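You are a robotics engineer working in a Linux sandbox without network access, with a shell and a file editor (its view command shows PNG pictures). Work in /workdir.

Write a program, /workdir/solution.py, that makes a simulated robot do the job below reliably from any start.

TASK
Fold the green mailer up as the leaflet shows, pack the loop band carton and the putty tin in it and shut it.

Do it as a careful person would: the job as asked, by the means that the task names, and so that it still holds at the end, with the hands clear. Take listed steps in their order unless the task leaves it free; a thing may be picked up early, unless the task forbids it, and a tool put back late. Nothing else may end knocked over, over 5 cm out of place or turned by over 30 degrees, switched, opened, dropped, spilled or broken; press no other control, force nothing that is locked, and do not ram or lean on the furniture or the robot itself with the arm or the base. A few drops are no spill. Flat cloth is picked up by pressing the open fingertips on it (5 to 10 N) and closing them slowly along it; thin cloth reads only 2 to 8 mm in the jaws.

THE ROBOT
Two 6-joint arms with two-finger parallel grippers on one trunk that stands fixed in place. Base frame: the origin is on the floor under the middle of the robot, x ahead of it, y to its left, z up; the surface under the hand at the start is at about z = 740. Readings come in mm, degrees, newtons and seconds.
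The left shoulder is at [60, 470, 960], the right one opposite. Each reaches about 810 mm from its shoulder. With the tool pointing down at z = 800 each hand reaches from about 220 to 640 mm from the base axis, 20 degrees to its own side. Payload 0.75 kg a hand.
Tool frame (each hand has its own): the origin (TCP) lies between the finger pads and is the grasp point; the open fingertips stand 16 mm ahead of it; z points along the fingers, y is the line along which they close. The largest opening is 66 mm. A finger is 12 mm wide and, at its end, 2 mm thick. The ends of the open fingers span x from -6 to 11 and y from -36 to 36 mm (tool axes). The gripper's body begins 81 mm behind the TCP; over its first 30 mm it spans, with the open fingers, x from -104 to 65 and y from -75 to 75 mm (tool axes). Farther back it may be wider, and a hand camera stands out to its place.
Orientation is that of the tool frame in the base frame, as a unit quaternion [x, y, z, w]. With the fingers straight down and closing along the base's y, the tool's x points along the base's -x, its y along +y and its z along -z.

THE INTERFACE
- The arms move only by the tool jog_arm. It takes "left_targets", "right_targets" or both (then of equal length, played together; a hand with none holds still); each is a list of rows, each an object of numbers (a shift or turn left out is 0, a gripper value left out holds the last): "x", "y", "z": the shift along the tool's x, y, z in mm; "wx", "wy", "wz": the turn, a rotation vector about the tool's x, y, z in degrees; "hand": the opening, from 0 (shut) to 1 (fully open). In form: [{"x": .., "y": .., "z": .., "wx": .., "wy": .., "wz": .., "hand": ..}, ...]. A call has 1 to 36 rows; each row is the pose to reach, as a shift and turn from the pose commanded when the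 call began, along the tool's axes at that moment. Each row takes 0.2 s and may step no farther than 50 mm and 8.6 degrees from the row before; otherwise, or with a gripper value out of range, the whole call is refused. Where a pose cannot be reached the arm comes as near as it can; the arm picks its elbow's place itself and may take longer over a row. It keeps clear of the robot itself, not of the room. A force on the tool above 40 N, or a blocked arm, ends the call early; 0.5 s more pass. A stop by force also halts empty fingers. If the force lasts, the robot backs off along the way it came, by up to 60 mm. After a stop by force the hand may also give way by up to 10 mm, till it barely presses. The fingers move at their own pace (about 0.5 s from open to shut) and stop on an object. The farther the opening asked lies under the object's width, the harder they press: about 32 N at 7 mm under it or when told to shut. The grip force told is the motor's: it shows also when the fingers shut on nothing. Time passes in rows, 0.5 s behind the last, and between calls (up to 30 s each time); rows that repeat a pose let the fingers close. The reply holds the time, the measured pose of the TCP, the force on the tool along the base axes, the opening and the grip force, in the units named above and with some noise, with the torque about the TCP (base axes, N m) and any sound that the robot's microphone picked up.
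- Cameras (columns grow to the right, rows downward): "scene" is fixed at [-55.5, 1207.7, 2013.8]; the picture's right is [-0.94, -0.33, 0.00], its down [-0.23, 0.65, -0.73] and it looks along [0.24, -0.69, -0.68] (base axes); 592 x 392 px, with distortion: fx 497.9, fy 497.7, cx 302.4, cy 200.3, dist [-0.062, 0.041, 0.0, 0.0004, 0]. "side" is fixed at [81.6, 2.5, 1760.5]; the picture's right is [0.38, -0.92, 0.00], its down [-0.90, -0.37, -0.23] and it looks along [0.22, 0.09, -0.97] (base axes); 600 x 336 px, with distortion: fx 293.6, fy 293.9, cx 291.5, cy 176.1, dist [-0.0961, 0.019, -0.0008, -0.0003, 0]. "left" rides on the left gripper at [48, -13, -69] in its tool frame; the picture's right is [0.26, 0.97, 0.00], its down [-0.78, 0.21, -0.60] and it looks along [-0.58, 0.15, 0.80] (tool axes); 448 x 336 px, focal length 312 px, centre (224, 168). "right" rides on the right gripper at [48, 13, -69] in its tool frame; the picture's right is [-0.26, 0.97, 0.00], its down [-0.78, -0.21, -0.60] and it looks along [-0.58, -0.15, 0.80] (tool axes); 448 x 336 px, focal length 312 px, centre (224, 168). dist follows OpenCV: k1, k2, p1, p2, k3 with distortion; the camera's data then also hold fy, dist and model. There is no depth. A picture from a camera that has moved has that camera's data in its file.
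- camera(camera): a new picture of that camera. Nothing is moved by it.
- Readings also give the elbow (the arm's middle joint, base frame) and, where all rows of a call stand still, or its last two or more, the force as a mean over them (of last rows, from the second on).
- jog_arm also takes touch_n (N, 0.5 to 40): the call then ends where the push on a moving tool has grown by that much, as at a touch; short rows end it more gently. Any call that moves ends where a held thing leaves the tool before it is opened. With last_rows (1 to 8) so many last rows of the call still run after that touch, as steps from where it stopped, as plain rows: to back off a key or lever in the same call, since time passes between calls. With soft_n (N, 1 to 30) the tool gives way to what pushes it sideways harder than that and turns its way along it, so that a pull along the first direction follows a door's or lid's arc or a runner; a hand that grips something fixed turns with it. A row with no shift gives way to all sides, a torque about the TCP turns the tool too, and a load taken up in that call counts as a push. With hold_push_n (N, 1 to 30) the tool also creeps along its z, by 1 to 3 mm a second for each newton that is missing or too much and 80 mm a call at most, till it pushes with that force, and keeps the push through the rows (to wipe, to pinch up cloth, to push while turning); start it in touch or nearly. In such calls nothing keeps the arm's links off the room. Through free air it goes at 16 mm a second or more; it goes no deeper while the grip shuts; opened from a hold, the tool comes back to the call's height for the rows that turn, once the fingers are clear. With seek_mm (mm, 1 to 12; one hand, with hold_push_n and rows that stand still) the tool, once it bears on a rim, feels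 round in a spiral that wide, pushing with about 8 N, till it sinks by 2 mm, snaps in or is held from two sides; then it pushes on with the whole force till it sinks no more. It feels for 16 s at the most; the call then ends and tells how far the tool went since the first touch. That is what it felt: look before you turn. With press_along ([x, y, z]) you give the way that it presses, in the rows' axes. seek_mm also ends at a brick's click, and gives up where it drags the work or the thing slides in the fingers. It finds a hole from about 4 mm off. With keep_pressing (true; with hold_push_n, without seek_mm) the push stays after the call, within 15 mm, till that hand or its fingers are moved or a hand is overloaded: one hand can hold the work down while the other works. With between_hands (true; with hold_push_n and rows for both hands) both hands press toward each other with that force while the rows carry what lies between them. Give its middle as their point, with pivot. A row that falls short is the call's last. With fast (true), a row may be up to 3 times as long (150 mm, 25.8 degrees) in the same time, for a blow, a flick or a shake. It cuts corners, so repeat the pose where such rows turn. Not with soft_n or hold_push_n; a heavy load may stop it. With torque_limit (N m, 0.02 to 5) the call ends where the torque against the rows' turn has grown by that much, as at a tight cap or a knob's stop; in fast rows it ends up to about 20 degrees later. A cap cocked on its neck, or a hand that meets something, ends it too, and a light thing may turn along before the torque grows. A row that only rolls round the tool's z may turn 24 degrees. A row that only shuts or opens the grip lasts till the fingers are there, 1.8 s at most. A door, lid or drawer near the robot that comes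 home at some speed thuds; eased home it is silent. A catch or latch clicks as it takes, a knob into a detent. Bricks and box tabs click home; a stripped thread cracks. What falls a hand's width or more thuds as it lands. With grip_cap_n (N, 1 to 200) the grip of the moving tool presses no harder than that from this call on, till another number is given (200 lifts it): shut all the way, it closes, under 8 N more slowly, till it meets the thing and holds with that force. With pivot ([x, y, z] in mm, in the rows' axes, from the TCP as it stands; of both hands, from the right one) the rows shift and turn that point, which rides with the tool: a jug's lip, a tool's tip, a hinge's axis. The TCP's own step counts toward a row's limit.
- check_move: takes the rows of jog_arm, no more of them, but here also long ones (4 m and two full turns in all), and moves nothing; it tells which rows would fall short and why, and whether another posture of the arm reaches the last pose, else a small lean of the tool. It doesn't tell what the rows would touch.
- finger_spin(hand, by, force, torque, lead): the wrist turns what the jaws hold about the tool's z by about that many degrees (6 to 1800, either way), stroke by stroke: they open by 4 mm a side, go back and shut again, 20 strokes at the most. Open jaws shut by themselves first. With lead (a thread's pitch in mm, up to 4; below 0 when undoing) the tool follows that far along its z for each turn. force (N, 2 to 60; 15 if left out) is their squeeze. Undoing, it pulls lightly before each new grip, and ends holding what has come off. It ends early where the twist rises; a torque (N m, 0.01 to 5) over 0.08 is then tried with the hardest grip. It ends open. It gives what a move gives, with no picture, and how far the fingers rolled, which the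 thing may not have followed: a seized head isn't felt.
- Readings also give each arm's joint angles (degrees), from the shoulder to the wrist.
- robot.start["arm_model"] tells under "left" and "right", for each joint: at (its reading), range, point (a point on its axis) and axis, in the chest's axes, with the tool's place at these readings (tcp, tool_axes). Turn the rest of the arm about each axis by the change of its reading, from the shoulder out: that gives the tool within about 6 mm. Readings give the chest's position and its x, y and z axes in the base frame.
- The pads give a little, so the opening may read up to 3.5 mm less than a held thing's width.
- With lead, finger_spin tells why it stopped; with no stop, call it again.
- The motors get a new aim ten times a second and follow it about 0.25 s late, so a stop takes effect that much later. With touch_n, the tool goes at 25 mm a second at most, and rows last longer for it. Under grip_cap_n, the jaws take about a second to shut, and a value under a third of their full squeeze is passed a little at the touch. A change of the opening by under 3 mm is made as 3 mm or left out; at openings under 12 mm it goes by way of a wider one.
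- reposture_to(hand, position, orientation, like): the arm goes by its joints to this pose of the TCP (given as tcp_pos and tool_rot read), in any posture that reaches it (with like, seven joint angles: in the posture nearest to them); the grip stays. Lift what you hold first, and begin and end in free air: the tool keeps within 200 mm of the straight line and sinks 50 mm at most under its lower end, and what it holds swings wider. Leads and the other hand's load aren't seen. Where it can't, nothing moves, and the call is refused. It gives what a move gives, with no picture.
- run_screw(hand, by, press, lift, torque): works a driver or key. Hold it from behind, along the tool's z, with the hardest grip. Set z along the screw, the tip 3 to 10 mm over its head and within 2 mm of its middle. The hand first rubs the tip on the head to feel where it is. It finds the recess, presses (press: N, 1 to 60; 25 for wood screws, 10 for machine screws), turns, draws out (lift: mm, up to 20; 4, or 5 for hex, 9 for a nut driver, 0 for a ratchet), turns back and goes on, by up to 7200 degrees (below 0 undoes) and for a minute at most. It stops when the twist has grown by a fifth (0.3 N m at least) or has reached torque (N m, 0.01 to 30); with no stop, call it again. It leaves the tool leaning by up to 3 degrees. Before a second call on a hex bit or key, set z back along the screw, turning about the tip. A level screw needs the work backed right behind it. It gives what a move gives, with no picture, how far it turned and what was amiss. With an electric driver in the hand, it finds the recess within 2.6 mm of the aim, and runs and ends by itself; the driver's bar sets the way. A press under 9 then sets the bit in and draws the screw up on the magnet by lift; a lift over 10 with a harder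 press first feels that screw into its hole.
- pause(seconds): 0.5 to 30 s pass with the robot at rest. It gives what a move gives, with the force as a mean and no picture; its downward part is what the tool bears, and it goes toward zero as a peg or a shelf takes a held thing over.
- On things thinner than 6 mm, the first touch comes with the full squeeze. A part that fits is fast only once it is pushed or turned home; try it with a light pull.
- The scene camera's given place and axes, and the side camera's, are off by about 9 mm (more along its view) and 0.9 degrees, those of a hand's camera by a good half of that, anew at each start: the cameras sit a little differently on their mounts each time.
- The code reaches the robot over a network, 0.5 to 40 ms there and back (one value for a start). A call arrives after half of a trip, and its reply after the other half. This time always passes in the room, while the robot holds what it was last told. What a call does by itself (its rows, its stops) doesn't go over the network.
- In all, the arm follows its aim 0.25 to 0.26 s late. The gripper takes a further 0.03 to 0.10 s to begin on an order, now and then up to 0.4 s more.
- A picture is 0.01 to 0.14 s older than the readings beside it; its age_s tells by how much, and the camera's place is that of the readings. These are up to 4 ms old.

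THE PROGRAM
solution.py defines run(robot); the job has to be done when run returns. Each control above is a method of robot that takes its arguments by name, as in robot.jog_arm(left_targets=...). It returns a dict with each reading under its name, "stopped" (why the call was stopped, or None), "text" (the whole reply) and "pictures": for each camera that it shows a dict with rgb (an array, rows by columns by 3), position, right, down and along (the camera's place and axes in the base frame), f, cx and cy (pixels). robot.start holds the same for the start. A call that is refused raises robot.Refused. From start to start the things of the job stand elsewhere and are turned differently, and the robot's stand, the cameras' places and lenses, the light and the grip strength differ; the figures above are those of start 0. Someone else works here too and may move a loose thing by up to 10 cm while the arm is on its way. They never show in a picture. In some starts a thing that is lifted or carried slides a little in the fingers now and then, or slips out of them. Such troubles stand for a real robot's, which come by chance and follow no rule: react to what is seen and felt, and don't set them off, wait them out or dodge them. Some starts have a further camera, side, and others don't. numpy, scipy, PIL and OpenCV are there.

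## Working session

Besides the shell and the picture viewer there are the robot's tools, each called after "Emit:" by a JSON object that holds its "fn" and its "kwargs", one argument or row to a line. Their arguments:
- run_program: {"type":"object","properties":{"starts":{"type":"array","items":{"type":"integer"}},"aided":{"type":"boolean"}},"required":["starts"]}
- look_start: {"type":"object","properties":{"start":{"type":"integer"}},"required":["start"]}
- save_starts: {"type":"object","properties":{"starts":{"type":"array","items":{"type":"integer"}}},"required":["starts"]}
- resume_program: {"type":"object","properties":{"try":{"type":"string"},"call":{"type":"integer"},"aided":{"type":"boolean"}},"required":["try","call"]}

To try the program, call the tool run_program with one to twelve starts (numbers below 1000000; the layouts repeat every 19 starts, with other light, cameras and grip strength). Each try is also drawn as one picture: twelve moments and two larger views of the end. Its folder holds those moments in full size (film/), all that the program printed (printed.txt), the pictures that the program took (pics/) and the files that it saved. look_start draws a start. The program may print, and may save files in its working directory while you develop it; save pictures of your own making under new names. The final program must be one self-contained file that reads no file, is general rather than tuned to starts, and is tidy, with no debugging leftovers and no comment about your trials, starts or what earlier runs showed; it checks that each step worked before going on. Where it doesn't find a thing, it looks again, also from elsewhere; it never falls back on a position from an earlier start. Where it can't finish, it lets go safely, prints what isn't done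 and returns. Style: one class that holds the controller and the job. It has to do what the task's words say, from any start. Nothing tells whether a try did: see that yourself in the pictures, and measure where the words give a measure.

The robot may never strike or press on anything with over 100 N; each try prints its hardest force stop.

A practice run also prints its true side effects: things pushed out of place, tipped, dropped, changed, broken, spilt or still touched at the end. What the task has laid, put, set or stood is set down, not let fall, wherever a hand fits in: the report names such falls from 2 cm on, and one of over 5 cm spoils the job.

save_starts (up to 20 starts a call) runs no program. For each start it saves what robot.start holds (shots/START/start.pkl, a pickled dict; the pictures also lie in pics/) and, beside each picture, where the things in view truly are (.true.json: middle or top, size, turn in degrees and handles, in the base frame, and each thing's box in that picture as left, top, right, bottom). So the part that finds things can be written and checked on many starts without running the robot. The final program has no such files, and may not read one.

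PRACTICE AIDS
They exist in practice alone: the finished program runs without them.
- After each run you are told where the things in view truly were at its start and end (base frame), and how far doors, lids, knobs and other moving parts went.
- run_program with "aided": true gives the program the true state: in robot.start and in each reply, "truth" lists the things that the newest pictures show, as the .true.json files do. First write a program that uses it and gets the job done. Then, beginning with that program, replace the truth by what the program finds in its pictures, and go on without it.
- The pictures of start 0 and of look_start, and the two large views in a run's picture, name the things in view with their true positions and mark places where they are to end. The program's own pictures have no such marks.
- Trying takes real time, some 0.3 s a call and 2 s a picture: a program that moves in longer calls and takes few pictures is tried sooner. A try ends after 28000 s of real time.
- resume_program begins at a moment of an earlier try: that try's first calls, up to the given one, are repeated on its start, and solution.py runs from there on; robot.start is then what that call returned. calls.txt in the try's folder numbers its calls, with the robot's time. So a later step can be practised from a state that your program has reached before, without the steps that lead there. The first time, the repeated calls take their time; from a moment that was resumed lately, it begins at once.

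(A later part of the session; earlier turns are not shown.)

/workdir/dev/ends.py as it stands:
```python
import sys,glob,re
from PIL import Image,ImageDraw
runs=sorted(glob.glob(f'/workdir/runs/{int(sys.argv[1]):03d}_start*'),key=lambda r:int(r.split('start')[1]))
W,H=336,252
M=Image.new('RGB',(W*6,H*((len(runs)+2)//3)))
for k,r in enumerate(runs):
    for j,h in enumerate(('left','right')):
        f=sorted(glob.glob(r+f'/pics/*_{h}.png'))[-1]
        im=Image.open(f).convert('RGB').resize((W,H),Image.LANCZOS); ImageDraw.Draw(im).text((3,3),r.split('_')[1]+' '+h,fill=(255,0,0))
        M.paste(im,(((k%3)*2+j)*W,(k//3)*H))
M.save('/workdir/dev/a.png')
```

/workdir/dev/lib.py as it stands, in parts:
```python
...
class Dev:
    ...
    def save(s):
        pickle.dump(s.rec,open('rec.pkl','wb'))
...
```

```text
truly, at the end (base frame, mm): green mailer middle [403.0, -9.0, 741.0], turned -91.0 degrees; loop band carton middle [405.0, 28.0, 752.0], turned -1.0 degrees; green mailer inside top [407.0, -9.0, 743.0], turned -91.0 degrees; putty tin middle [392.0, -43.0, 752.0], turned -1.0 degrees; thumb nut middle [450.0, 475.0, 747.0], turned 180.0 degrees; thumb nut middle [450.0, 535.0, 747.0], turned 180.0 degrees; thumb nut middle [510.0, 475.0, 747.0], turned 180.0 degrees; thumb nut middle [510.0, 535.0, 747.0], turned 180.0 degrees; cover rail middle [480.0, 604.0, 744.0], turned 0.0 degrees; green mailer right wall top middle [402.0, -104.0, 804.0], turned to 91.7 degrees (shut 90.0, open 0.0); green mailer right outer wall middle [402.0, -107.0, 773.0], turned to 89.6 degrees (shut 90.0, open 0.0); green mailer right front ear middle [367.0, -104.0, 772.0], turned to 89.5 degrees (shut 90.0, open 0.0); green mailer left wall top middle [405.0, 86.0, 804.0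], turned to 90.4 degrees (shut 90.0, open 0.0); green mailer right inner wall middle [402.0, -100.0, 773.0], turned to 87.8 degrees (shut 90.0, open 0.0); green mailer right lid wing middle [403.0, -96.0, 779.0], turned to 88.9 degrees (shut 90.0, open 0.0); green mailer right back ear middle [435.0, -105.0, 771.0], turned to 89.5 degrees (shut 90.0, open 0.0)
truly, parts that move: green mailer left front ear turns from 90 (shut) to 0 (open) degrees: -0 at the start, -69.9 to 141.9 on the way, 89.5 at the end; green mailer right outer wall turns from 90 (shut) to 0 (open) degrees: 0 at the start, -0.1 to 90.4 on the way, 89.6 at the end; green mailer right wall top turns from 90 (shut) to 0 (open) degrees: 0 at the start, 0 to 98.1 on the way, 91.7 at the end; green mailer front wall turns from 90 (shut) to 0 (open) degrees: 0 at the start, 0 to 158.4 on the way, 89.3 at the end; green mailer right inner wall turns from 90 (shut) to 0 (open) degrees: 0 at the start, 0 to 112.3 on the way, 87.8 at the end; green mailer right back ear turns from 90 (shut) to 0 (open) degrees: 0 at the start, -62.3 to 145.8 on the way, 89.5 at the end; green mailer left outer wall turns from 90 (shut) to 0 (open) degrees: 0 at the start, 0 to 90.4 on the way, 89.6 at the end; green mailer left wall top turns from 90 (shut) to 0 (open) degrees: 0 at the start, 0 to 98.4 on the way, 90.4 at the end
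The mailer is folded, packed and shut.

start 474: the program ran to its end; ended at 912 s after 435 calls; force stops 0; side effects: none; picture: runs/097_start474/film.png
truly, at the start (base frame, mm): green mailer middle [324.0, -86.0, 741.0], turned -78.0 degrees; loop band carton middle [348.0, 343.0, 749.0], turned 99.0 degrees; green mailer inside top [327.0, -85.0, 743.0], turned -78.0 degrees; putty tin middle [562.0, -261.0, 749.0], turned -169.0 degrees; green mailer right inner wall middle [365.0, -280.0, 741.0], turned to 0.0 degrees (shut 90.0, open 0.0); green mailer right wall top middle [358.0, -247.0, 741.0], turned to 0.0 degrees (shut 90.0, open 0.0); green mailer right back ear middle [439.0, -186.0, 741.0], turned to 0.0 degrees (shut 90.0, open 0.0); green mailer right outer wall middle [350.0, -213.0, 741.0], turned to 0.0 degrees (shut 90.0, open 0.0); green mailer left wall top middle [289.0, 76.0, 741.0], turned to 0.0 degrees (shut 90.0, open 0.0); green mailer left back ear middle [388.0, 53.0, 741.0], turned to 0.0 degrees (shut 90.0, open 0.0); green mailer left outer wall middle [297.0, 42.0, 741.0], turned to 0.0 degrees (shut 90.0, open 0.0); green mailer left inner wall middle [282.0, 109.0, 741.0], turned to 0.0 degrees (shut 90.0, open 0.0); green mailer right lid wing middle [528.0, -155.0, 741.0], turned to 0.0 degrees (shut 90.0, open 0.0); green mailer left lid wing middle [482.0, 61.0, 741.0], turned to 0.0 degrees (shut 90.0, open 0.0); green mailer left front ear middle [209.0, 15.0, 741.0], turned to -0.0 degrees (shut 90.0, open 0.0); green mailer right front ear middle [259.0, -224.0, 741.0], turned to -0.0 degrees (shut 90.0, open 0.0)
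truly, at the end (base frame, mm): green mailer middle [406.0, -5.0, 741.0], turned -91.0 degrees; loop band carton middle [405.0, 32.0, 752.0], turned 0.0 degrees; green mailer inside top [410.0, -5.0, 743.0], turned -91.0 degrees; putty tin middle [395.0, -40.0, 752.0], turned -172.0 degrees; thumb nut middle [450.0, 375.0, 747.0], turned 180.0 degrees; thumb nut middle [450.0, 435.0, 747.0], turned 180.0 degrees; thumb nut middle [510.0, 375.0, 747.0], turned 180.0 degrees; thumb nut middle [510.0, 435.0, 747.0], turned 180.0 degrees; cover rail middle [480.0, 504.0, 744.0], turned 0.0 degrees; cover rail middle [480.0, 560.0, 744.0], turned 0.0 degrees; green mailer right wall top middle [405.0, -100.0, 805.0], turned to 89.6 degrees (shut 90.0, open 0.0); green mailer left wall top middle [407.0, 90.0, 804.0], turned to 91.9 degrees (shut 90.0, open 0.0); green mailer right front ear middle [370.0, -100.0, 772.0], turned to 89.5 degrees (shut 90.0, open 0.0); green mailer right outer wall middle [405.0, -104.0, 773.0], turned to 89.6 degrees (shut 90.0, open 0.0); green mailer right inner wall middle [405.0, -97.0, 774.0], turned to 90.5 degrees (shut 90.0, open 0.0); green mailer right lid wing middle [405.0, -93.0, 779.0], turned to 88.2 degrees (shut 90.0, open 0.0)
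truly, parts that move: green mailer right inner wall turns from 90 (shut) to 0 (open) degrees: 0 at the start, 0 to 109.3 on the way, 90.5 at the end; green mailer right wall top turns from 90 (shut) to 0 (open) degrees: 0 at the start, 0 to 98.3 on the way, 89.6 at the end; green mailer right back ear turns from 90 (shut) to 0 (open) degrees: 0 at the start, -60.3 to 147.3 on the way, 89.6 at the end; green mailer right outer wall turns from 90 (shut) to 0 (open) degrees: 0 at the start, -0.1 to 90.4 on the way, 89.6 at the end; green mailer left wall top turns from 90 (shut) to 0 (open) degrees: 0 at the start, 0 to 95.7 on the way, 91.9 at the end; green mailer left back ear turns from 90 (shut) to 0 (open) degrees: 0 at the start, -60.3 to 139.7 on the way, 89.6 at the end; green mailer left outer wall turns from 90 (shut) to 0 (open) degrees: 0 at the start, 0 to 90.4 on the way, 89.6 at the end; green mailer left inner wall turns from 90 (shut) to 0 (open) degrees: 0 at the start, 0 to 108.3 on the way, 87.5 at the end
The mailer is folded, packed and shut.

start 484: the program ran to its end; ended at 870 s after 409 calls; force stops 0; side effects: none; picture: runs/097_start484/film.png
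truly, at the start (base frame, mm): green mailer middle [272.0, -114.0, 741.0], turned -96.0 degrees; loop band carton middle [332.0, 306.0, 749.0], turned -82.0 degrees; green mailer inside top [276.0, -114.0, 743.0], turned -96.0 degrees; putty tin middle [398.0, -368.0, 749.0], turned -52.0 degrees; green mailer left back ear middle [376.0, -1.0, 741.0], turned to 0.0 degrees (shut 90.0, open 0.0); green mailer left wall top middle [289.0, 50.0, 741.0], turned to 0.0 degrees (shut 90.0, open 0.0); green mailer left inner wall middle [293.0, 84.0, 741.0], turned to 0.0 degrees (shut 90.0, open 0.0); green mailer left outer wall middle [286.0, 16.0, 741.0], turned to 0.0 degrees (shut 90.0, open 0.0); green mailer left lid wing middle [468.0, -23.0, 741.0], turned to 0.0 degrees (shut 90.0, open 0.0); green mailer left front ear middle [194.0, 17.0, 741.0], turned to -0.0 degrees (shut 90.0, open 0.0); green mailer back wall middle [365.0, -123.0, 741.0], turned to -0.0 degrees (shut 90.0, open 0.0); green mailer right back ear middle [351.0, -245.0, 741.0], turned to 0.0 degrees (shut 90.0, open 0.0); green mailer right outer wall middle [259.0, -243.0, 741.0], turned to 0.0 degrees (shut 90.0, open 0.0); green mailer lid middle [456.0, -133.0, 741.0], turned to -0.0 degrees (shut 90.0, open 0.0); green mailer right lid wing middle [445.0, -243.0, 741.0], turned to 0.0 degrees (shut 90.0, open 0.0); green mailer right wall top middle [255.0, -278.0, 741.0], turned to 0.0 degrees (shut 90.0, open 0.0)
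truly, at the end (base frame, mm): green mailer middle [408.0, -5.0, 741.0], turned -90.0 degrees; loop band carton middle [409.0, 33.0, 752.0], turned -180.0 degrees; green mailer inside top [412.0, -5.0, 743.0], turned -90.0 degrees; putty tin middle [397.0, -39.0, 752.0], turned 7.0 degrees; thumb nut middle [400.0, 385.0, 747.0], turned 180.0 degrees; thumb nut middle [400.0, 325.0, 747.0], turned 180.0 degrees; cover rail middle [430.0, 454.0, 744.0], turned 0.0 degrees; thumb nut middle [460.0, 385.0, 747.0], turned 180.0 degrees; thumb nut middle [460.0, 325.0, 747.0], turned 180.0 degrees; cover rail middle [430.0, 510.0, 744.0], turned 0.0 degrees; green mailer right wall top middle [409.0, -100.0, 804.0], turned to 91.4 degrees (shut 90.0, open 0.0); green mailer left wall top middle [407.0, 91.0, 804.0], turned to 93.4 degrees (shut 90.0, open 0.0); green mailer right front ear middle [375.0, -100.0, 772.0], turned to 89.5 degrees (shut 90.0, open 0.0); green mailer right outer wall middle [409.0, -103.0, 773.0], turned to 89.6 degrees (shut 90.0, open 0.0); green mailer right inner wall middle [409.0, -96.0, 773.0], turned to 88.6 degrees (shut 90.0, open 0.0); green mailer right lid wing middle [410.0, -92.0, 779.0], turned to 88.4 degrees (shut 90.0, open 0.0)
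truly, parts that move: green mailer left back ear turns from 90 (shut) to 0 (open) degrees: 0 at the start, -63.4 to 143.5 on the way, 89.6 at the end; green mailer left wall top turns from 90 (shut) to 0 (open) degrees: 0 at the start, 0 to 97.3 on the way, 93.4 at the end; green mailer left inner wall turns from 90 (shut) to 0 (open) degrees: 0 at the start, 0 to 110.9 on the way, 85.9 at the end; green mailer left outer wall turns from 90 (shut) to 0 (open) degrees: 0 at the start, -0.2 to 90.4 on the way, 89.6 at the end; green mailer left lid wing turns from 90 (shut) to 0 (open) degrees: 0 at the start, -26.1 to 92.9 on the way, 89 at the end; green mailer left front ear turns from 90 (shut) to 0 (open) degrees: -0 at the start, -69.7 to 141.9 on the way, 89.5 at the end; green mailer back wall turns from 90 (shut) to 0 (open) degrees: -0 at the start, -0 to 157.6 on the way, 90.8 at the end; green mailer right back ear turns from 90 (shut) to 0 (open) degrees: 0 at the start, -63.4 to 148 on the way, 89.6 at the end
The mailer is folded, packed and shut.

start 503: the program ran to its end; ended at 877 s after 409 calls; force stops 0; side effects: none; picture: runs/097_start503/film.png
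truly, at the start (base frame, mm): green mailer middle [272.0, -114.0, 741.0], turned -96.0 degrees; loop band carton middle [331.0, 306.0, 749.0], turned -82.0 degrees; green mailer inside top [276.0, -114.0, 743.0], turned -96.0 degrees; putty tin middle [399.0, -368.0, 749.0], turned -52.0 degrees; green mailer right lid wing middle [445.0, -242.0, 741.0], turned to 0.0 degrees (shut 90.0, open 0.0); green mailer left wall top middle [289.0, 50.0, 741.0], turned to 0.0 degrees (shut 90.0, open 0.0); green mailer right back ear middle [351.0, -245.0, 741.0], turned to 0.0 degrees (shut 90.0, open 0.0); green mailer left outer wall middle [286.0, 16.0, 741.0], turned to 0.0 degrees (shut 90.0, open 0.0); green mailer left inner wall middle [293.0, 85.0, 741.0], turned to 0.0 degrees (shut 90.0, open 0.0); green mailer left front ear middle [194.0, 17.0, 741.0], turned to -0.0 degrees (shut 90.0, open 0.0); green mailer left back ear middle [376.0, -1.0, 741.0], turned to 0.0 degrees (shut 90.0, open 0.0); green mailer right inner wall middle [252.0, -312.0, 741.0], turned to 0.0 degrees (shut 90.0, open 0.0); green mailer right wall top middle [255.0, -278.0, 741.0], turned to 0.0 degrees (shut 90.0, open 0.0); green mailer right outer wall middle [259.0, -243.0, 741.0], turned to 0.0 degrees (shut 90.0, open 0.0); green mailer lid middle [456.0, -132.0, 741.0], turned to -0.0 degrees (shut 90.0, open 0.0); green mailer front wall middle [180.0, -104.0, 741.0], turned to 0.0 degrees (shut 90.0, open 0.0)
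truly, at the end (base frame, mm): green mailer middle [408.0, -6.0, 741.0], turned -91.0 degrees; loop band carton middle [409.0, 30.0, 752.0], turned 180.0 degrees; green mailer inside top [412.0, -6.0, 743.0], turned -91.0 degrees; putty tin middle [398.0, -40.0, 752.0], turned 7.0 degrees; thumb nut middle [400.0, 385.0, 747.0], turned -180.0 degrees; thumb nut middle [400.0, 325.0, 747.0], turned -180.0 degrees; cover rail middle [430.0, 454.0, 744.0], turned 0.0 degrees; thumb nut middle [460.0, 385.0, 747.0], turned -180.0 degrees; thumb nut middle [460.0, 325.0, 747.0], turned -180.0 degrees; cover rail middle [430.0, 510.0, 744.0], turned 0.0 degrees; green mailer right wall top middle [406.0, -101.0, 805.0], turned to 90.2 degrees (shut 90.0, open 0.0); green mailer left wall top middle [409.0, 90.0, 804.0], turned to 91.4 degrees (shut 90.0, open 0.0); green mailer right front ear middle [372.0, -100.0, 772.0], turned to 89.5 degrees (shut 90.0, open 0.0); green mailer right outer wall middle [406.0, -104.0, 773.0], turned to 89.6 degrees (shut 90.0, open 0.0); green mailer right inner wall middle [406.0, -97.0, 773.0], turned to 89.2 degrees (shut 90.0, open 0.0); green mailer right lid wing middle [407.0, -93.0, 779.0], turned to 89.0 degrees (shut 90.0, open 0.0)
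truly, parts that move: green mailer right lid wing turns from 90 (shut) to 0 (open) degrees: 0 at the start, 0 to 92.9 on the way, 89 at the end; green mailer left wall top turns from 90 (shut) to 0 (open) degrees: 0 at the start, 0 to 95.4 on the way, 91.4 at the end; green mailer right back ear turns from 90 (shut) to 0 (open) degrees: 0 at the start, -62.3 to 145.7 on the way, 89.5 at the end; green mailer left outer wall turns from 90 (shut) to 0 (open) degrees: 0 at the start, 0 to 90.4 on the way, 89.6 at the end; green mailer left inner wall turns from 90 (shut) to 0 (open) degrees: 0 at the start, -0.1 to 110.4 on the way, 87.9 at the end; green mailer left front ear turns from 90 (shut) to 0 (open) degrees: -0 at the start, -63.7 to 142.7 on the way, 89.5 at the end; green mailer left back ear turns from 90 (shut) to 0 (open) degrees: 0 at the start, -62.3 to 139.5 on the way, 89.6 at the end; green mailer right inner wall turns from 90 (shut) to 0 (open) degrees: 0 at the start, 0 to 110.2 on the way, 89.2 at the end
The mailer is folded, packed and shut.

start 481: the program ran to its end; ended at 835 s after 376 calls; force stops 0; side effects: none; picture: runs/097_start481/film.png
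truly, at the start (base frame, mm): green mailer middle [314.0, 20.0, 741.0], turned -114.0 degrees; loop band carton middle [304.0, 412.0, 749.0], turned 12.0 degrees; green mailer inside top [317.0, 18.0, 743.0], turned -114.0 degrees; putty tin middle [384.0, -285.0, 749.0], turned -138.0 degrees; green mailer right outer wall middle [260.0, -99.0, 741.0], turned to 0.0 degrees (shut 90.0, open 0.0); green mailer right wall top middle [246.0, -131.0, 741.0], turned to 0.0 degrees (shut 90.0, open 0.0); green mailer right back ear middle [347.0, -130.0, 741.0], turned to 0.0 degrees (shut 90.0, open 0.0); green mailer left inner wall middle [395.0, 201.0, 741.0], turned to 0.0 degrees (shut 90.0, open 0.0); green mailer right front ear middle [180.0, -54.0, 741.0], turned to -0.0 degrees (shut 90.0, open 0.0); green mailer right inner wall middle [232.0, -162.0, 741.0], turned to 0.0 degrees (shut 90.0, open 0.0); green mailer left wall top middle [381.0, 170.0, 741.0], turned to 0.0 degrees (shut 90.0, open 0.0); green mailer back wall middle [399.0, -19.0, 741.0], turned to -0.0 degrees (shut 90.0, open 0.0); green mailer front wall middle [229.0, 58.0, 741.0], turned to 0.0 degrees (shut 90.0, open 0.0); green mailer left outer wall middle [367.0, 138.0, 741.0], turned to 0.0 degrees (shut 90.0, open 0.0); green mailer left front ear middle [280.0, 169.0, 741.0], turned to -0.0 degrees (shut 90.0, open 0.0); green mailer left back ear middle [448.0, 93.0, 741.0], turned to 0.0 degrees (shut 90.0, open 0.0)
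truly, at the end (base frame, mm): green mailer middle [406.0, -1.0, 741.0], turned -91.0 degrees; loop band carton middle [409.0, 37.0, 752.0], turned 179.0 degrees; green mailer inside top [410.0, -1.0, 743.0], turned -91.0 degrees; putty tin middle [397.0, -36.0, 752.0], turned -110.0 degrees; thumb nut middle [400.0, 475.0, 747.0], turned 180.0 degrees; thumb nut middle [460.0, 475.0, 747.0], turned 180.0 degrees; thumb nut middle [400.0, 535.0, 747.0], turned 180.0 degrees; thumb nut middle [460.0, 535.0, 747.0], turned 180.0 degrees; cover rail middle [430.0, 604.0, 744.0], turned 0.0 degrees; green mailer right wall top middle [404.0, -96.0, 804.0], turned to 91.1 degrees (shut 90.0, open 0.0); green mailer left wall top middle [408.0, 94.0, 804.0], turned to 94.5 degrees (shut 90.0, open 0.0); cover rail middle [430.0, 660.0, 744.0], turned 0.0 degrees; green mailer right outer wall middle [404.0, -100.0, 773.0], turned to 89.6 degrees (shut 90.0, open 0.0); green mailer right front ear middle [370.0, -96.0, 772.0], turned to 89.5 degrees (shut 90.0, open 0.0); green mailer right inner wall middle [404.0, -93.0, 773.0], turned to 89.0 degrees (shut 90.0, open 0.0); green mailer right lid wing middle [405.0, -89.0, 779.0], turned to 88.3 degrees (shut 90.0, open 0.0)
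truly, parts that move: green mailer right outer wall turns from 90 (shut) to 0 (open) degrees: 0 at the start, -0.1 to 90.4 on the way, 89.6 at the end; green mailer right wall top turns from 90 (shut) to 0 (open) degrees: 0 at the start, 0 to 98.4 on the way, 91.1 at the end; green mailer right back ear turns from 90 (shut) to 0 (open) degrees: 0 at the start, -62.7 to 146.1 on the way, 89.6 at the end; green mailer left inner wall turns from 90 (shut) to 0 (open) degrees: 0 at the start, -0.1 to 100.8 on the way, 84.9 at the end; green mailer right front ear turns from 90 (shut) to 0 (open) degrees: -0 at the start, -67.8 to 141.1 on the way, 89.5 at the end; green mailer right inner wall turns from 90 (shut) to 0 (open) degrees: 0 at the start, 0 to 110.1 on the way, 89 at the end; green mailer left wall top turns from 90 (shut) to 0 (open) degrees: 0 at the start, -0.1 to 98.3 on the way, 94.5 at the end; green mailer back wall turns from 90 (shut) to 0 (open) degrees: -0 at the start, -0 to 157.4 on the way, 91.1 at the end
The mailer is folded, packed and shut.

start 482: the program ran to its end; ended at 898 s after 424 calls; force stops 0; side effects: none; picture: runs/097_start482/film.png
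truly, at the start (base frame, mm): green mailer middle [256.0, 30.0, 741.0], turned -66.0 degrees; loop band carton middle [317.0, 348.0, 749.0], turned 154.0 degrees; green mailer inside top [260.0, 32.0, 743.0], turned -66.0 degrees; putty tin middle [349.0, -255.0, 749.0], turned 149.0 degrees; green mailer left lid wing middle [380.0, 207.0, 741.0], turned to 0.0 degrees (shut 90.0, open 0.0); green mailer left back ear middle [289.0, 179.0, 741.0], turned to 0.0 degrees (shut 90.0, open 0.0); green mailer lid middle [424.0, 106.0, 741.0], turned to -0.0 degrees (shut 90.0, open 0.0); green mailer back wall middle [341.0, 68.0, 741.0], turned to -0.0 degrees (shut 90.0, open 0.0); green mailer tuck flap middle [504.0, 142.0, 741.0], turned to -0.0 degrees (shut 90.0, open 0.0); green mailer left outer wall middle [203.0, 148.0, 741.0], turned to 0.0 degrees (shut 90.0, open 0.0); green mailer left wall top middle [188.0, 180.0, 741.0], turned to 0.0 degrees (shut 90.0, open 0.0); green mailer left inner wall middle [174.0, 211.0, 741.0], turned to 0.0 degrees (shut 90.0, open 0.0); green mailer right outer wall middle [310.0, -89.0, 741.0], turned to 0.0 degrees (shut 90.0, open 0.0); green mailer right front ear middle [223.0, -119.0, 741.0], turned to -0.0 degrees (shut 90.0, open 0.0); green mailer right wall top middle [324.0, -120.0, 741.0], turned to 0.0 degrees (shut 90.0, open 0.0); green mailer right lid wing middle [470.0, 6.0, 741.0], turned to 0.0 degrees (shut 90.0, open 0.0)
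truly, at the end (base frame, mm): green mailer middle [402.0, -3.0, 741.0], turned -89.0 degrees; loop band carton middle [403.0, 34.0, 752.0], turned 1.0 degrees; green mailer inside top [406.0, -3.0, 743.0], turned -89.0 degrees; putty tin middle [390.0, -38.0, 752.0], turned 152.0 degrees; thumb nut middle [400.0, 425.0, 747.0], turned -180.0 degrees; thumb nut middle [400.0, 485.0, 747.0], turned -180.0 degrees; thumb nut middle [460.0, 425.0, 747.0], turned -180.0 degrees; thumb nut middle [460.0, 485.0, 747.0], turned -180.0 degrees; cover rail middle [430.0, 554.0, 744.0], turned 0.0 degrees; cover rail middle [430.0, 610.0, 744.0], turned 0.0 degrees; green mailer right wall top middle [403.0, -99.0, 804.0], turned to 91.1 degrees (shut 90.0, open 0.0); green mailer left wall top middle [400.0, 92.0, 804.0], turned to 93.4 degrees (shut 90.0, open 0.0); green mailer right front ear middle [368.0, -99.0, 772.0], turned to 89.5 degrees (shut 90.0, open 0.0); green mailer right outer wall middle [403.0, -102.0, 773.0], turned to 89.6 degrees (shut 90.0, open 0.0); green mailer left outer wall middle [400.0, 95.0, 773.0], turned to 89.6 degrees (shut 90.0, open 0.0); green mailer right inner wall middle [403.0, -95.0, 773.0], turned to 89.3 degrees (shut 90.0, open 0.0)
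truly, parts that move: green mailer left lid wing turns from 90 (shut) to 0 (open) degrees: 0 at the start, -28.9 to 93.5 on the way, 89 at the end; green mailer left back ear turns from 90 (shut) to 0 (open) degrees: 0 at the start, -64 to 140.1 on the way, 89.6 at the end; green mailer lid turns from 90 (shut) to 0 (open) degrees: -0 at the start, -2.6 to 91.2 on the way, 91.2 at the end; green mailer back wall turns from 90 (shut) to 0 (open) degrees: -0 at the start, -0.1 to 157.8 on the way, 91 at the end; green mailer tuck flap turns from 90 (shut) to 0 (open) degrees: -0 at the start, -0.7 to 121.6 on the way, 88.4 at the end; green mailer left outer wall turns from 90 (shut) to 0 (open) degrees: 0 at the start, 0 to 90.4 on the way, 89.6 at the end; green mailer left wall top turns from 90 (shut) to 0 (open) degrees: 0 at the start, 0 to 98.2 on the way, 93.4 at the end; green mailer left inner wall turns from 90 (shut) to 0 (open) degrees: 0 at the start, 0 to 110.7 on the way, 86 at the end
The mailer is folded, packed and shut.

start 483: the program ran to its end; ended at 851 s after 399 calls; force stops 0; side effects: none; picture: runs/097_start483/film.png
truly, at the start (base frame, mm): green mailer middle [327.0, 32.0, 741.0], turned -64.0 degrees; loop band carton middle [442.0, 305.0, 749.0], turned 152.0 degrees; green mailer inside top [330.0, 34.0, 743.0], turned -64.0 degrees; putty tin middle [386.0, -280.0, 749.0], turned 50.0 degrees; green mailer right inner wall middle [414.0, -147.0, 741.0], turned to 0.0 degrees (shut 90.0, open 0.0); green mailer right wall top middle [399.0, -116.0, 741.0], turned to 0.0 degrees (shut 90.0, open 0.0); green mailer left back ear middle [355.0, 182.0, 741.0], turned to 0.0 degrees (shut 90.0,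 open 0.0); green mailer right outer wall middle [383.0, -85.0, 741.0], turned to 0.0 degrees (shut 90.0, open 0.0); green mailer left lid wing middle [445.0, 213.0, 741.0], turned to 0.0 degrees (shut 90.0, open 0.0); green mailer right front ear middle [298.0, -118.0, 741.0], turned to -0.0 degrees (shut 90.0, open 0.0); green mailer left outer wall middle [270.0, 149.0, 741.0], turned to 0.0 degrees (shut 90.0, open 0.0); green mailer right back ear middle [463.0, -38.0, 741.0], turned to 0.0 degrees (shut 90.0, open 0.0); green mailer left wall top middle [254.0, 181.0, 741.0], turned to 0.0 degrees (shut 90.0, open 0.0); green mailer back wall middle [410.0, 73.0, 741.0], turned to -0.0 degrees (shut 90.0, open 0.0); green mailer left inner wall middle [239.0, 211.0, 741.0], turned to 0.0 degrees (shut 90.0, open 0.0); green mailer lid middle [492.0, 113.0, 741.0], turned to -0.0 degrees (shut 90.0, open 0.0)
truly, at the end (base frame, mm): green mailer middle [409.0, -6.0, 741.0], turned -91.0 degrees; loop band carton middle [413.0, 31.0, 752.0], turned -1.0 degrees; green mailer inside top [413.0, -6.0, 743.0], turned -91.0 degrees; putty tin middle [397.0, -41.0, 752.0], turned 79.0 degrees; thumb nut middle [450.0, 425.0, 747.0], turned 180.0 degrees; thumb nut middle [450.0, 485.0, 747.0], turned 180.0 degrees; thumb nut middle [510.0, 425.0, 747.0], turned 180.0 degrees; thumb nut middle [510.0, 485.0, 747.0], turned 180.0 degrees; cover rail middle [480.0, 554.0, 744.0], turned 0.0 degrees; cover rail middle [480.0, 610.0, 744.0], turned 0.0 degrees; green mailer right wall top middle [408.0, -101.0, 805.0], turned to 89.2 degrees (shut 90.0, open 0.0); green mailer left wall top middle [411.0, 89.0, 805.0], turned to 90.3 degrees (shut 90.0, open 0.0);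 green mailer right outer wall middle [408.0, -105.0, 773.0], turned to 89.6 degrees (shut 90.0, open 0.0); green mailer right front ear middle [373.0, -101.0, 772.0], turned to 89.5 degrees (shut 90.0, open 0.0); green mailer right inner wall middle [408.0, -98.0, 774.0], turned to 90.3 degrees (shut 90.0, open 0.0); green mailer right lid wing middle [408.0, -94.0, 779.0], turned to 88.9 degrees (shut 90.0, open 0.0)
truly, parts that move: green mailer right inner wall turns from 90 (shut) to 0 (open) degrees: 0 at the start, 0 to 110.2 on the way, 90.3 at the end; green mailer right wall top turns from 90 (shut) to 0 (open) degrees: 0 at the start, 0 to 98.4 on the way, 89.2 at the end; green mailer left back ear turns from 90 (shut) to 0 (open) degrees: 0 at the start, -66.5 to 139 on the way, 89.6 at the end; green mailer right outer wall turns from 90 (shut) to 0 (open) degrees: 0 at the start, 0 to 90.4 on the way, 89.6 at the end; green mailer left lid wing turns from 90 (shut) to 0 (open) degrees: 0 at the start, -28.6 to 93.2 on the way, 89 at the end; green mailer right front ear turns from 90 (shut) to 0 (open) degrees: -0 at the start, -62.6 to 140.5 on the way, 89.5 at the end; green mailer left outer wall turns from 90 (shut) to 0 (open) degrees: 0 at the start, 0 to 90.4 on the way, 89.6 at the end; green mailer right back ear turns from 90 (shut) to 0 (open) degrees: 0 at the start, -66.5 to 146.5 on the way, 89.6 at the end
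The mailer is folded, packed and shut.
```

```bash
cd /workdir; python3 dev/ends.py 97; cmp solution.py dev/final_096.py && echo same; for d in runs/096_start* runs/097_start*; do echo $d $(wc -l < $d/calls.txt) : $(grep reposture $d/calls.txt | awk 'NR%2==1{printf "%s ", $1}'); done
```

```text
same
runs/096_start456 387 : 1 231 373
runs/096_start457 364 : 1 251
runs/096_start458 393 : 1 276 376 380
runs/096_start459 393 : 1 234 278
runs/096_start460 370 : 1 356
runs/096_start461 396 : 1 240 285
runs/096_start462 388 : 1 231 277
runs/096_start463 403 : 1 241 288
runs/096_start464 389 : 1 234 278
runs/096_start465 410 : 1 254
runs/096_start466 393 : 1 215 261
runs/096_start467 397 : 1 234 281 383
runs/097_start468 399 : 1 241 286
runs/097_start469 389 : 1 274
runs/097_start470 367 : 1 211 255
runs/097_start471 417 : 1 57 248 294 403
runs/097_start472 383 : 1 218 369
runs/097_start473 411 : 1 252 296
runs/097_start474 435 : 1 355
runs/097_start481 376 : 1 220 265
runs/097_start482 424 : 1 243 289 344
runs/097_start483 399 : 1 244
runs/097_start484 409 : 1 296
runs/097_start503 409 : 1 254
```

View /workdir/dev/a.png

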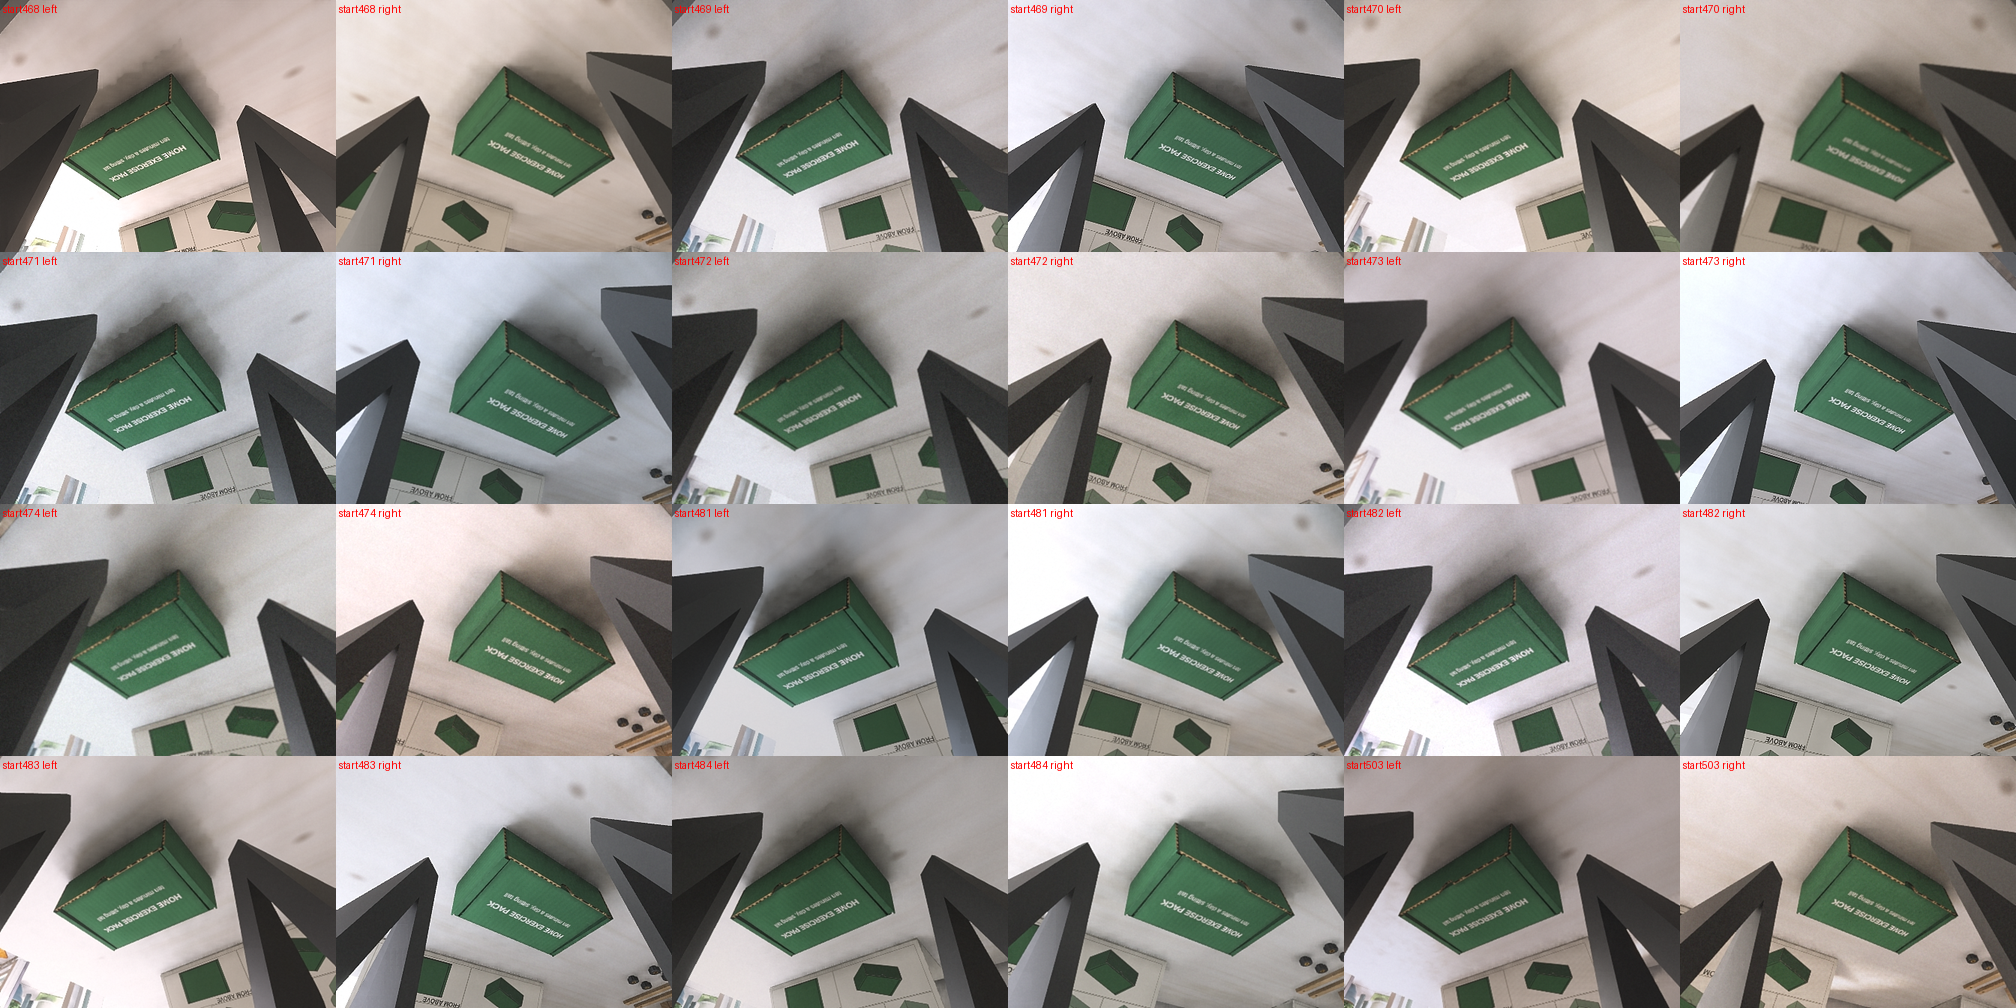

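```bash
cd /workdir; python3 - <<'E'
import glob
from PIL import Image, ImageDraw
def picks(run, call, before, after):
    lines=[l.split() for l in open(f'runs/{run}/calls.txt') if l.split() and l.split()[0].isdigit()]
    cams=[int(l[0]) for l in lines if l[-1]=='camera']
    fs=sorted(glob.glob(f'runs/{run}/pics/*.png'))
    fs=[f for f in fs if not f.split('/')[-1].startswith('000')]
    k=sum(c<call for c in cams)
    off=len(fs)-len(cams)
    print(run,len(cams),len(fs))
    return fs[k+off-before:k+off+after]
rows=[picks('097_start471',57,2,4),picks('097_start474',355,2,4),picks('097_start482',344,2,4)]
W,H=336,252
M=Image.new('RGB',(W*6,H*3))
for r,fs in enumerate(rows):
    for c,f in enumerate(fs):
        im=Image.open(f).convert('RGB').resize((W,H)).rotate(180); ImageDraw.Draw(im).text((3,3),f[9:17]+' '+f.split('/')[-1],fill=(255,0,0)); M.paste(im,(c*W,r*H))
M.save('dev/b.png')
E
sed -n 48,66p runs/097_start471/calls.txt | tr '\n' ';'; echo; sed -n 345,366p runs/097_start474/calls.txt | tr '\n' ';'; echo;  sed -n 334,354p runs/097_start482/calls.txt | tr '\n' ';'
```

```text
097_start471 71 71
097_start474 77 77
097_start482 76 76
48 75.5 s jog_arm;49 75.5 s camera;50 76.7 s jog_arm;51 78.2 s jog_arm;52 79.1 s jog_arm;53 80.0 s jog_arm;54 81.8 s jog_arm;55 83.7 s jog_arm;56 86.1 s jog_arm;57 86.8 s reposture_to;58 87.6 s reposture_to;59 88.9 s jog_arm;60 90.4 s jog_arm;61 91.7 s jog_arm;62 92.9 s jog_arm;63 98.4 s jog_arm;64 98.4 s camera;65 100.4 s jog_arm;66 100.4 s camera;
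345 712.6 s jog_arm;346 712.6 s camera;347 718.3 s jog_arm;348 718.3 s camera;349 719.2 s jog_arm;350 720.8 s jog_arm;351 721.7 s jog_arm;352 722.6 s jog_arm;353 724.9 s jog_arm;354 727.1 s jog_arm;355 727.9 s reposture_to;356 728.6 s reposture_to;357 729.3 s jog_arm;358 730.6 s jog_arm;359 731.9 s jog_arm;360 733.0 s jog_arm;361 738.6 s jog_arm;362 738.6 s camera;363 738.7 s camera;364 742.1 s jog_arm;365 744.1 s jog_arm;366 744.1 s camera;
334 697.0 s jog_arm;335 697.0 s camera;336 702.6 s jog_arm;337 702.7 s camera;338 703.6 s jog_arm;339 705.2 s jog_arm;340 706.1 s jog_arm;341 707.0 s jog_arm;342 708.8 s jog_arm;343 710.9 s jog_arm;344 711.7 s reposture_to;345 712.4 s reposture_to;346 713.2 s jog_arm;347 714.7 s jog_arm;348 716.0 s jog_arm;349 717.6 s jog_arm;350 722.0 s jog_arm;351 722.0 s camera;352 722.0 s camera;353 725.5 s jog_arm;354 727.4 s jog_arm;
```

View /workdir/dev/b.png

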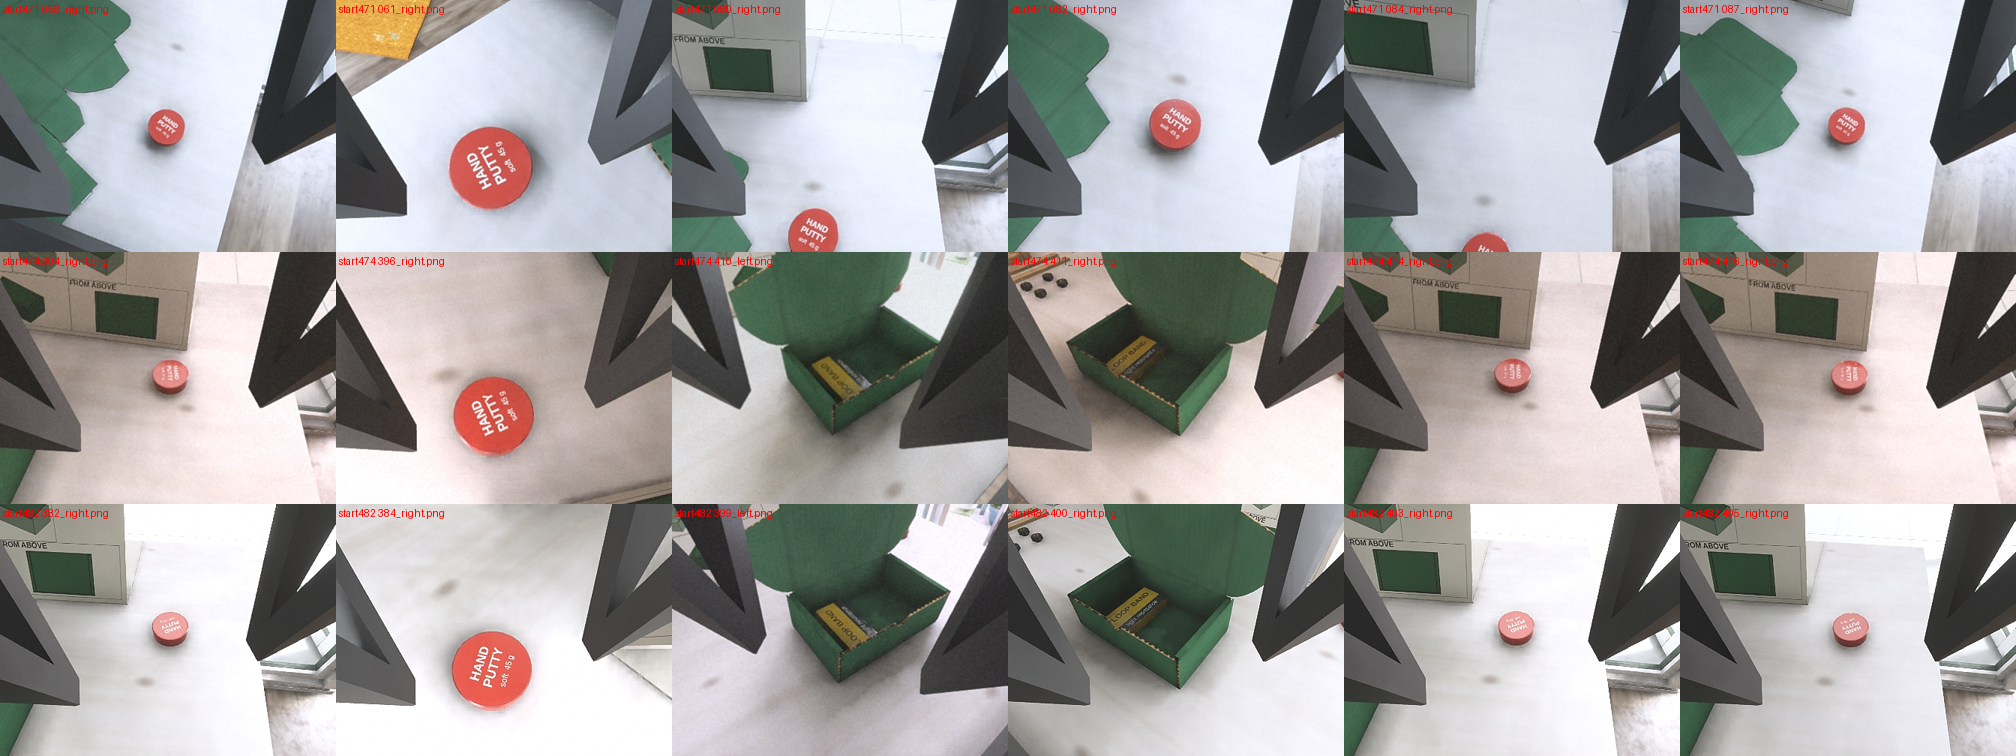

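```bash
cd /workdir; cmp solution.py runs/097_start483/solution.py && echo "identical to the tested file"; grep -n -i -E "truth|debug|trial|open\(|pickle|\.note\(|imwrite|\.save\(|TODO|earlier run" solution.py; grep -n -E "^(import|from|class|def run)" solution.py; grep -n "print(" solution.py; grep -n "#" solution.py | grep -v -- "-----" | cut -c1-150; sed -n 1,14p solution.py
```

```text
identical to the tested file
6:import re
7:from collections import namedtuple
9:import cv2
10:import numpy as np
11:from scipy import ndimage
12:from scipy.optimize import least_squares
13:from scipy.spatial.transform import Rotation
138:class Failed(Exception):
408:class MailerPacker:
1862:def run(robot):
1801:            print(f'The {hand} side stands, but its tabs were not heard to click home.')
1857:                print(f'Stopped: {trouble}. Not done: {"; ".join(what for what, _ in stages[k:])}.')
1859:        print('The mailer is folded, packed and shut.')
21:# The arms: lengths, the joint ranges that are used, and how far the soft joints (degrees) yield to a torque (N m).
30:# The fingers in the tool frame: the point between their tips, and the outline of one that is open.
36:# The hand as blocks in its tool frame (rail, camera, housing, motor), and points all over it.
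44:# The edge of the stand that the arms are on, and how far outward and upward a free path may bulge.
48:# Where the mailer lies (x, y, heading) while it is flat, while its front wall is raised, and from then on.
51:# Views of the flat blank: u, v of the spot looked at, distance, tilt, heading and roll of the hand.
56:# The left half of the flat blank's outline.
68:# The panels: the one that each hangs on, its crease (a point and the way outward) and its outline when flat.
96:# The blank in cells of a quarter of a millimetre: 2 on its green face, 1 on its cut edge.
101:# Rolling a side in: angle of the wall and of the two creases on its top, slope and tilt of the hand, force,
102:# and how far the outer finger stays from the wall.
108:# Tucking the flap in: angle of the flap and of the lid, force.
111:# How a side may stand: rolled in, or sprung back.
115:# How the lid may stand after the flap was pushed at the front wall: with the flap inside it, or outside.
119:# The things to pack: width, corners, the turns that leave it alike, how far off its middle it is gripped,
120:# its place in the mailer, and places beside the work where it can wait.
131:TINT_LEVELS = (1.0, 1.5, 2.2)  # the higher ones part a thing from the glow that it casts on what is near
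"""Folds the green mailer, packs the carton and the tin in it and shuts it.

Lengths are in mm, forces in N. Mailer frame: origin under the middle of the floor, u toward the
lid, v to the left, w up. The pose of a hand is the point between its fingertips and its tool axes.
"""
import re
from collections import namedtuple

import cv2
import numpy as np
from scipy import ndimage
from scipy.optimize import least_squares
from scipy.spatial.transform import Rotation
```

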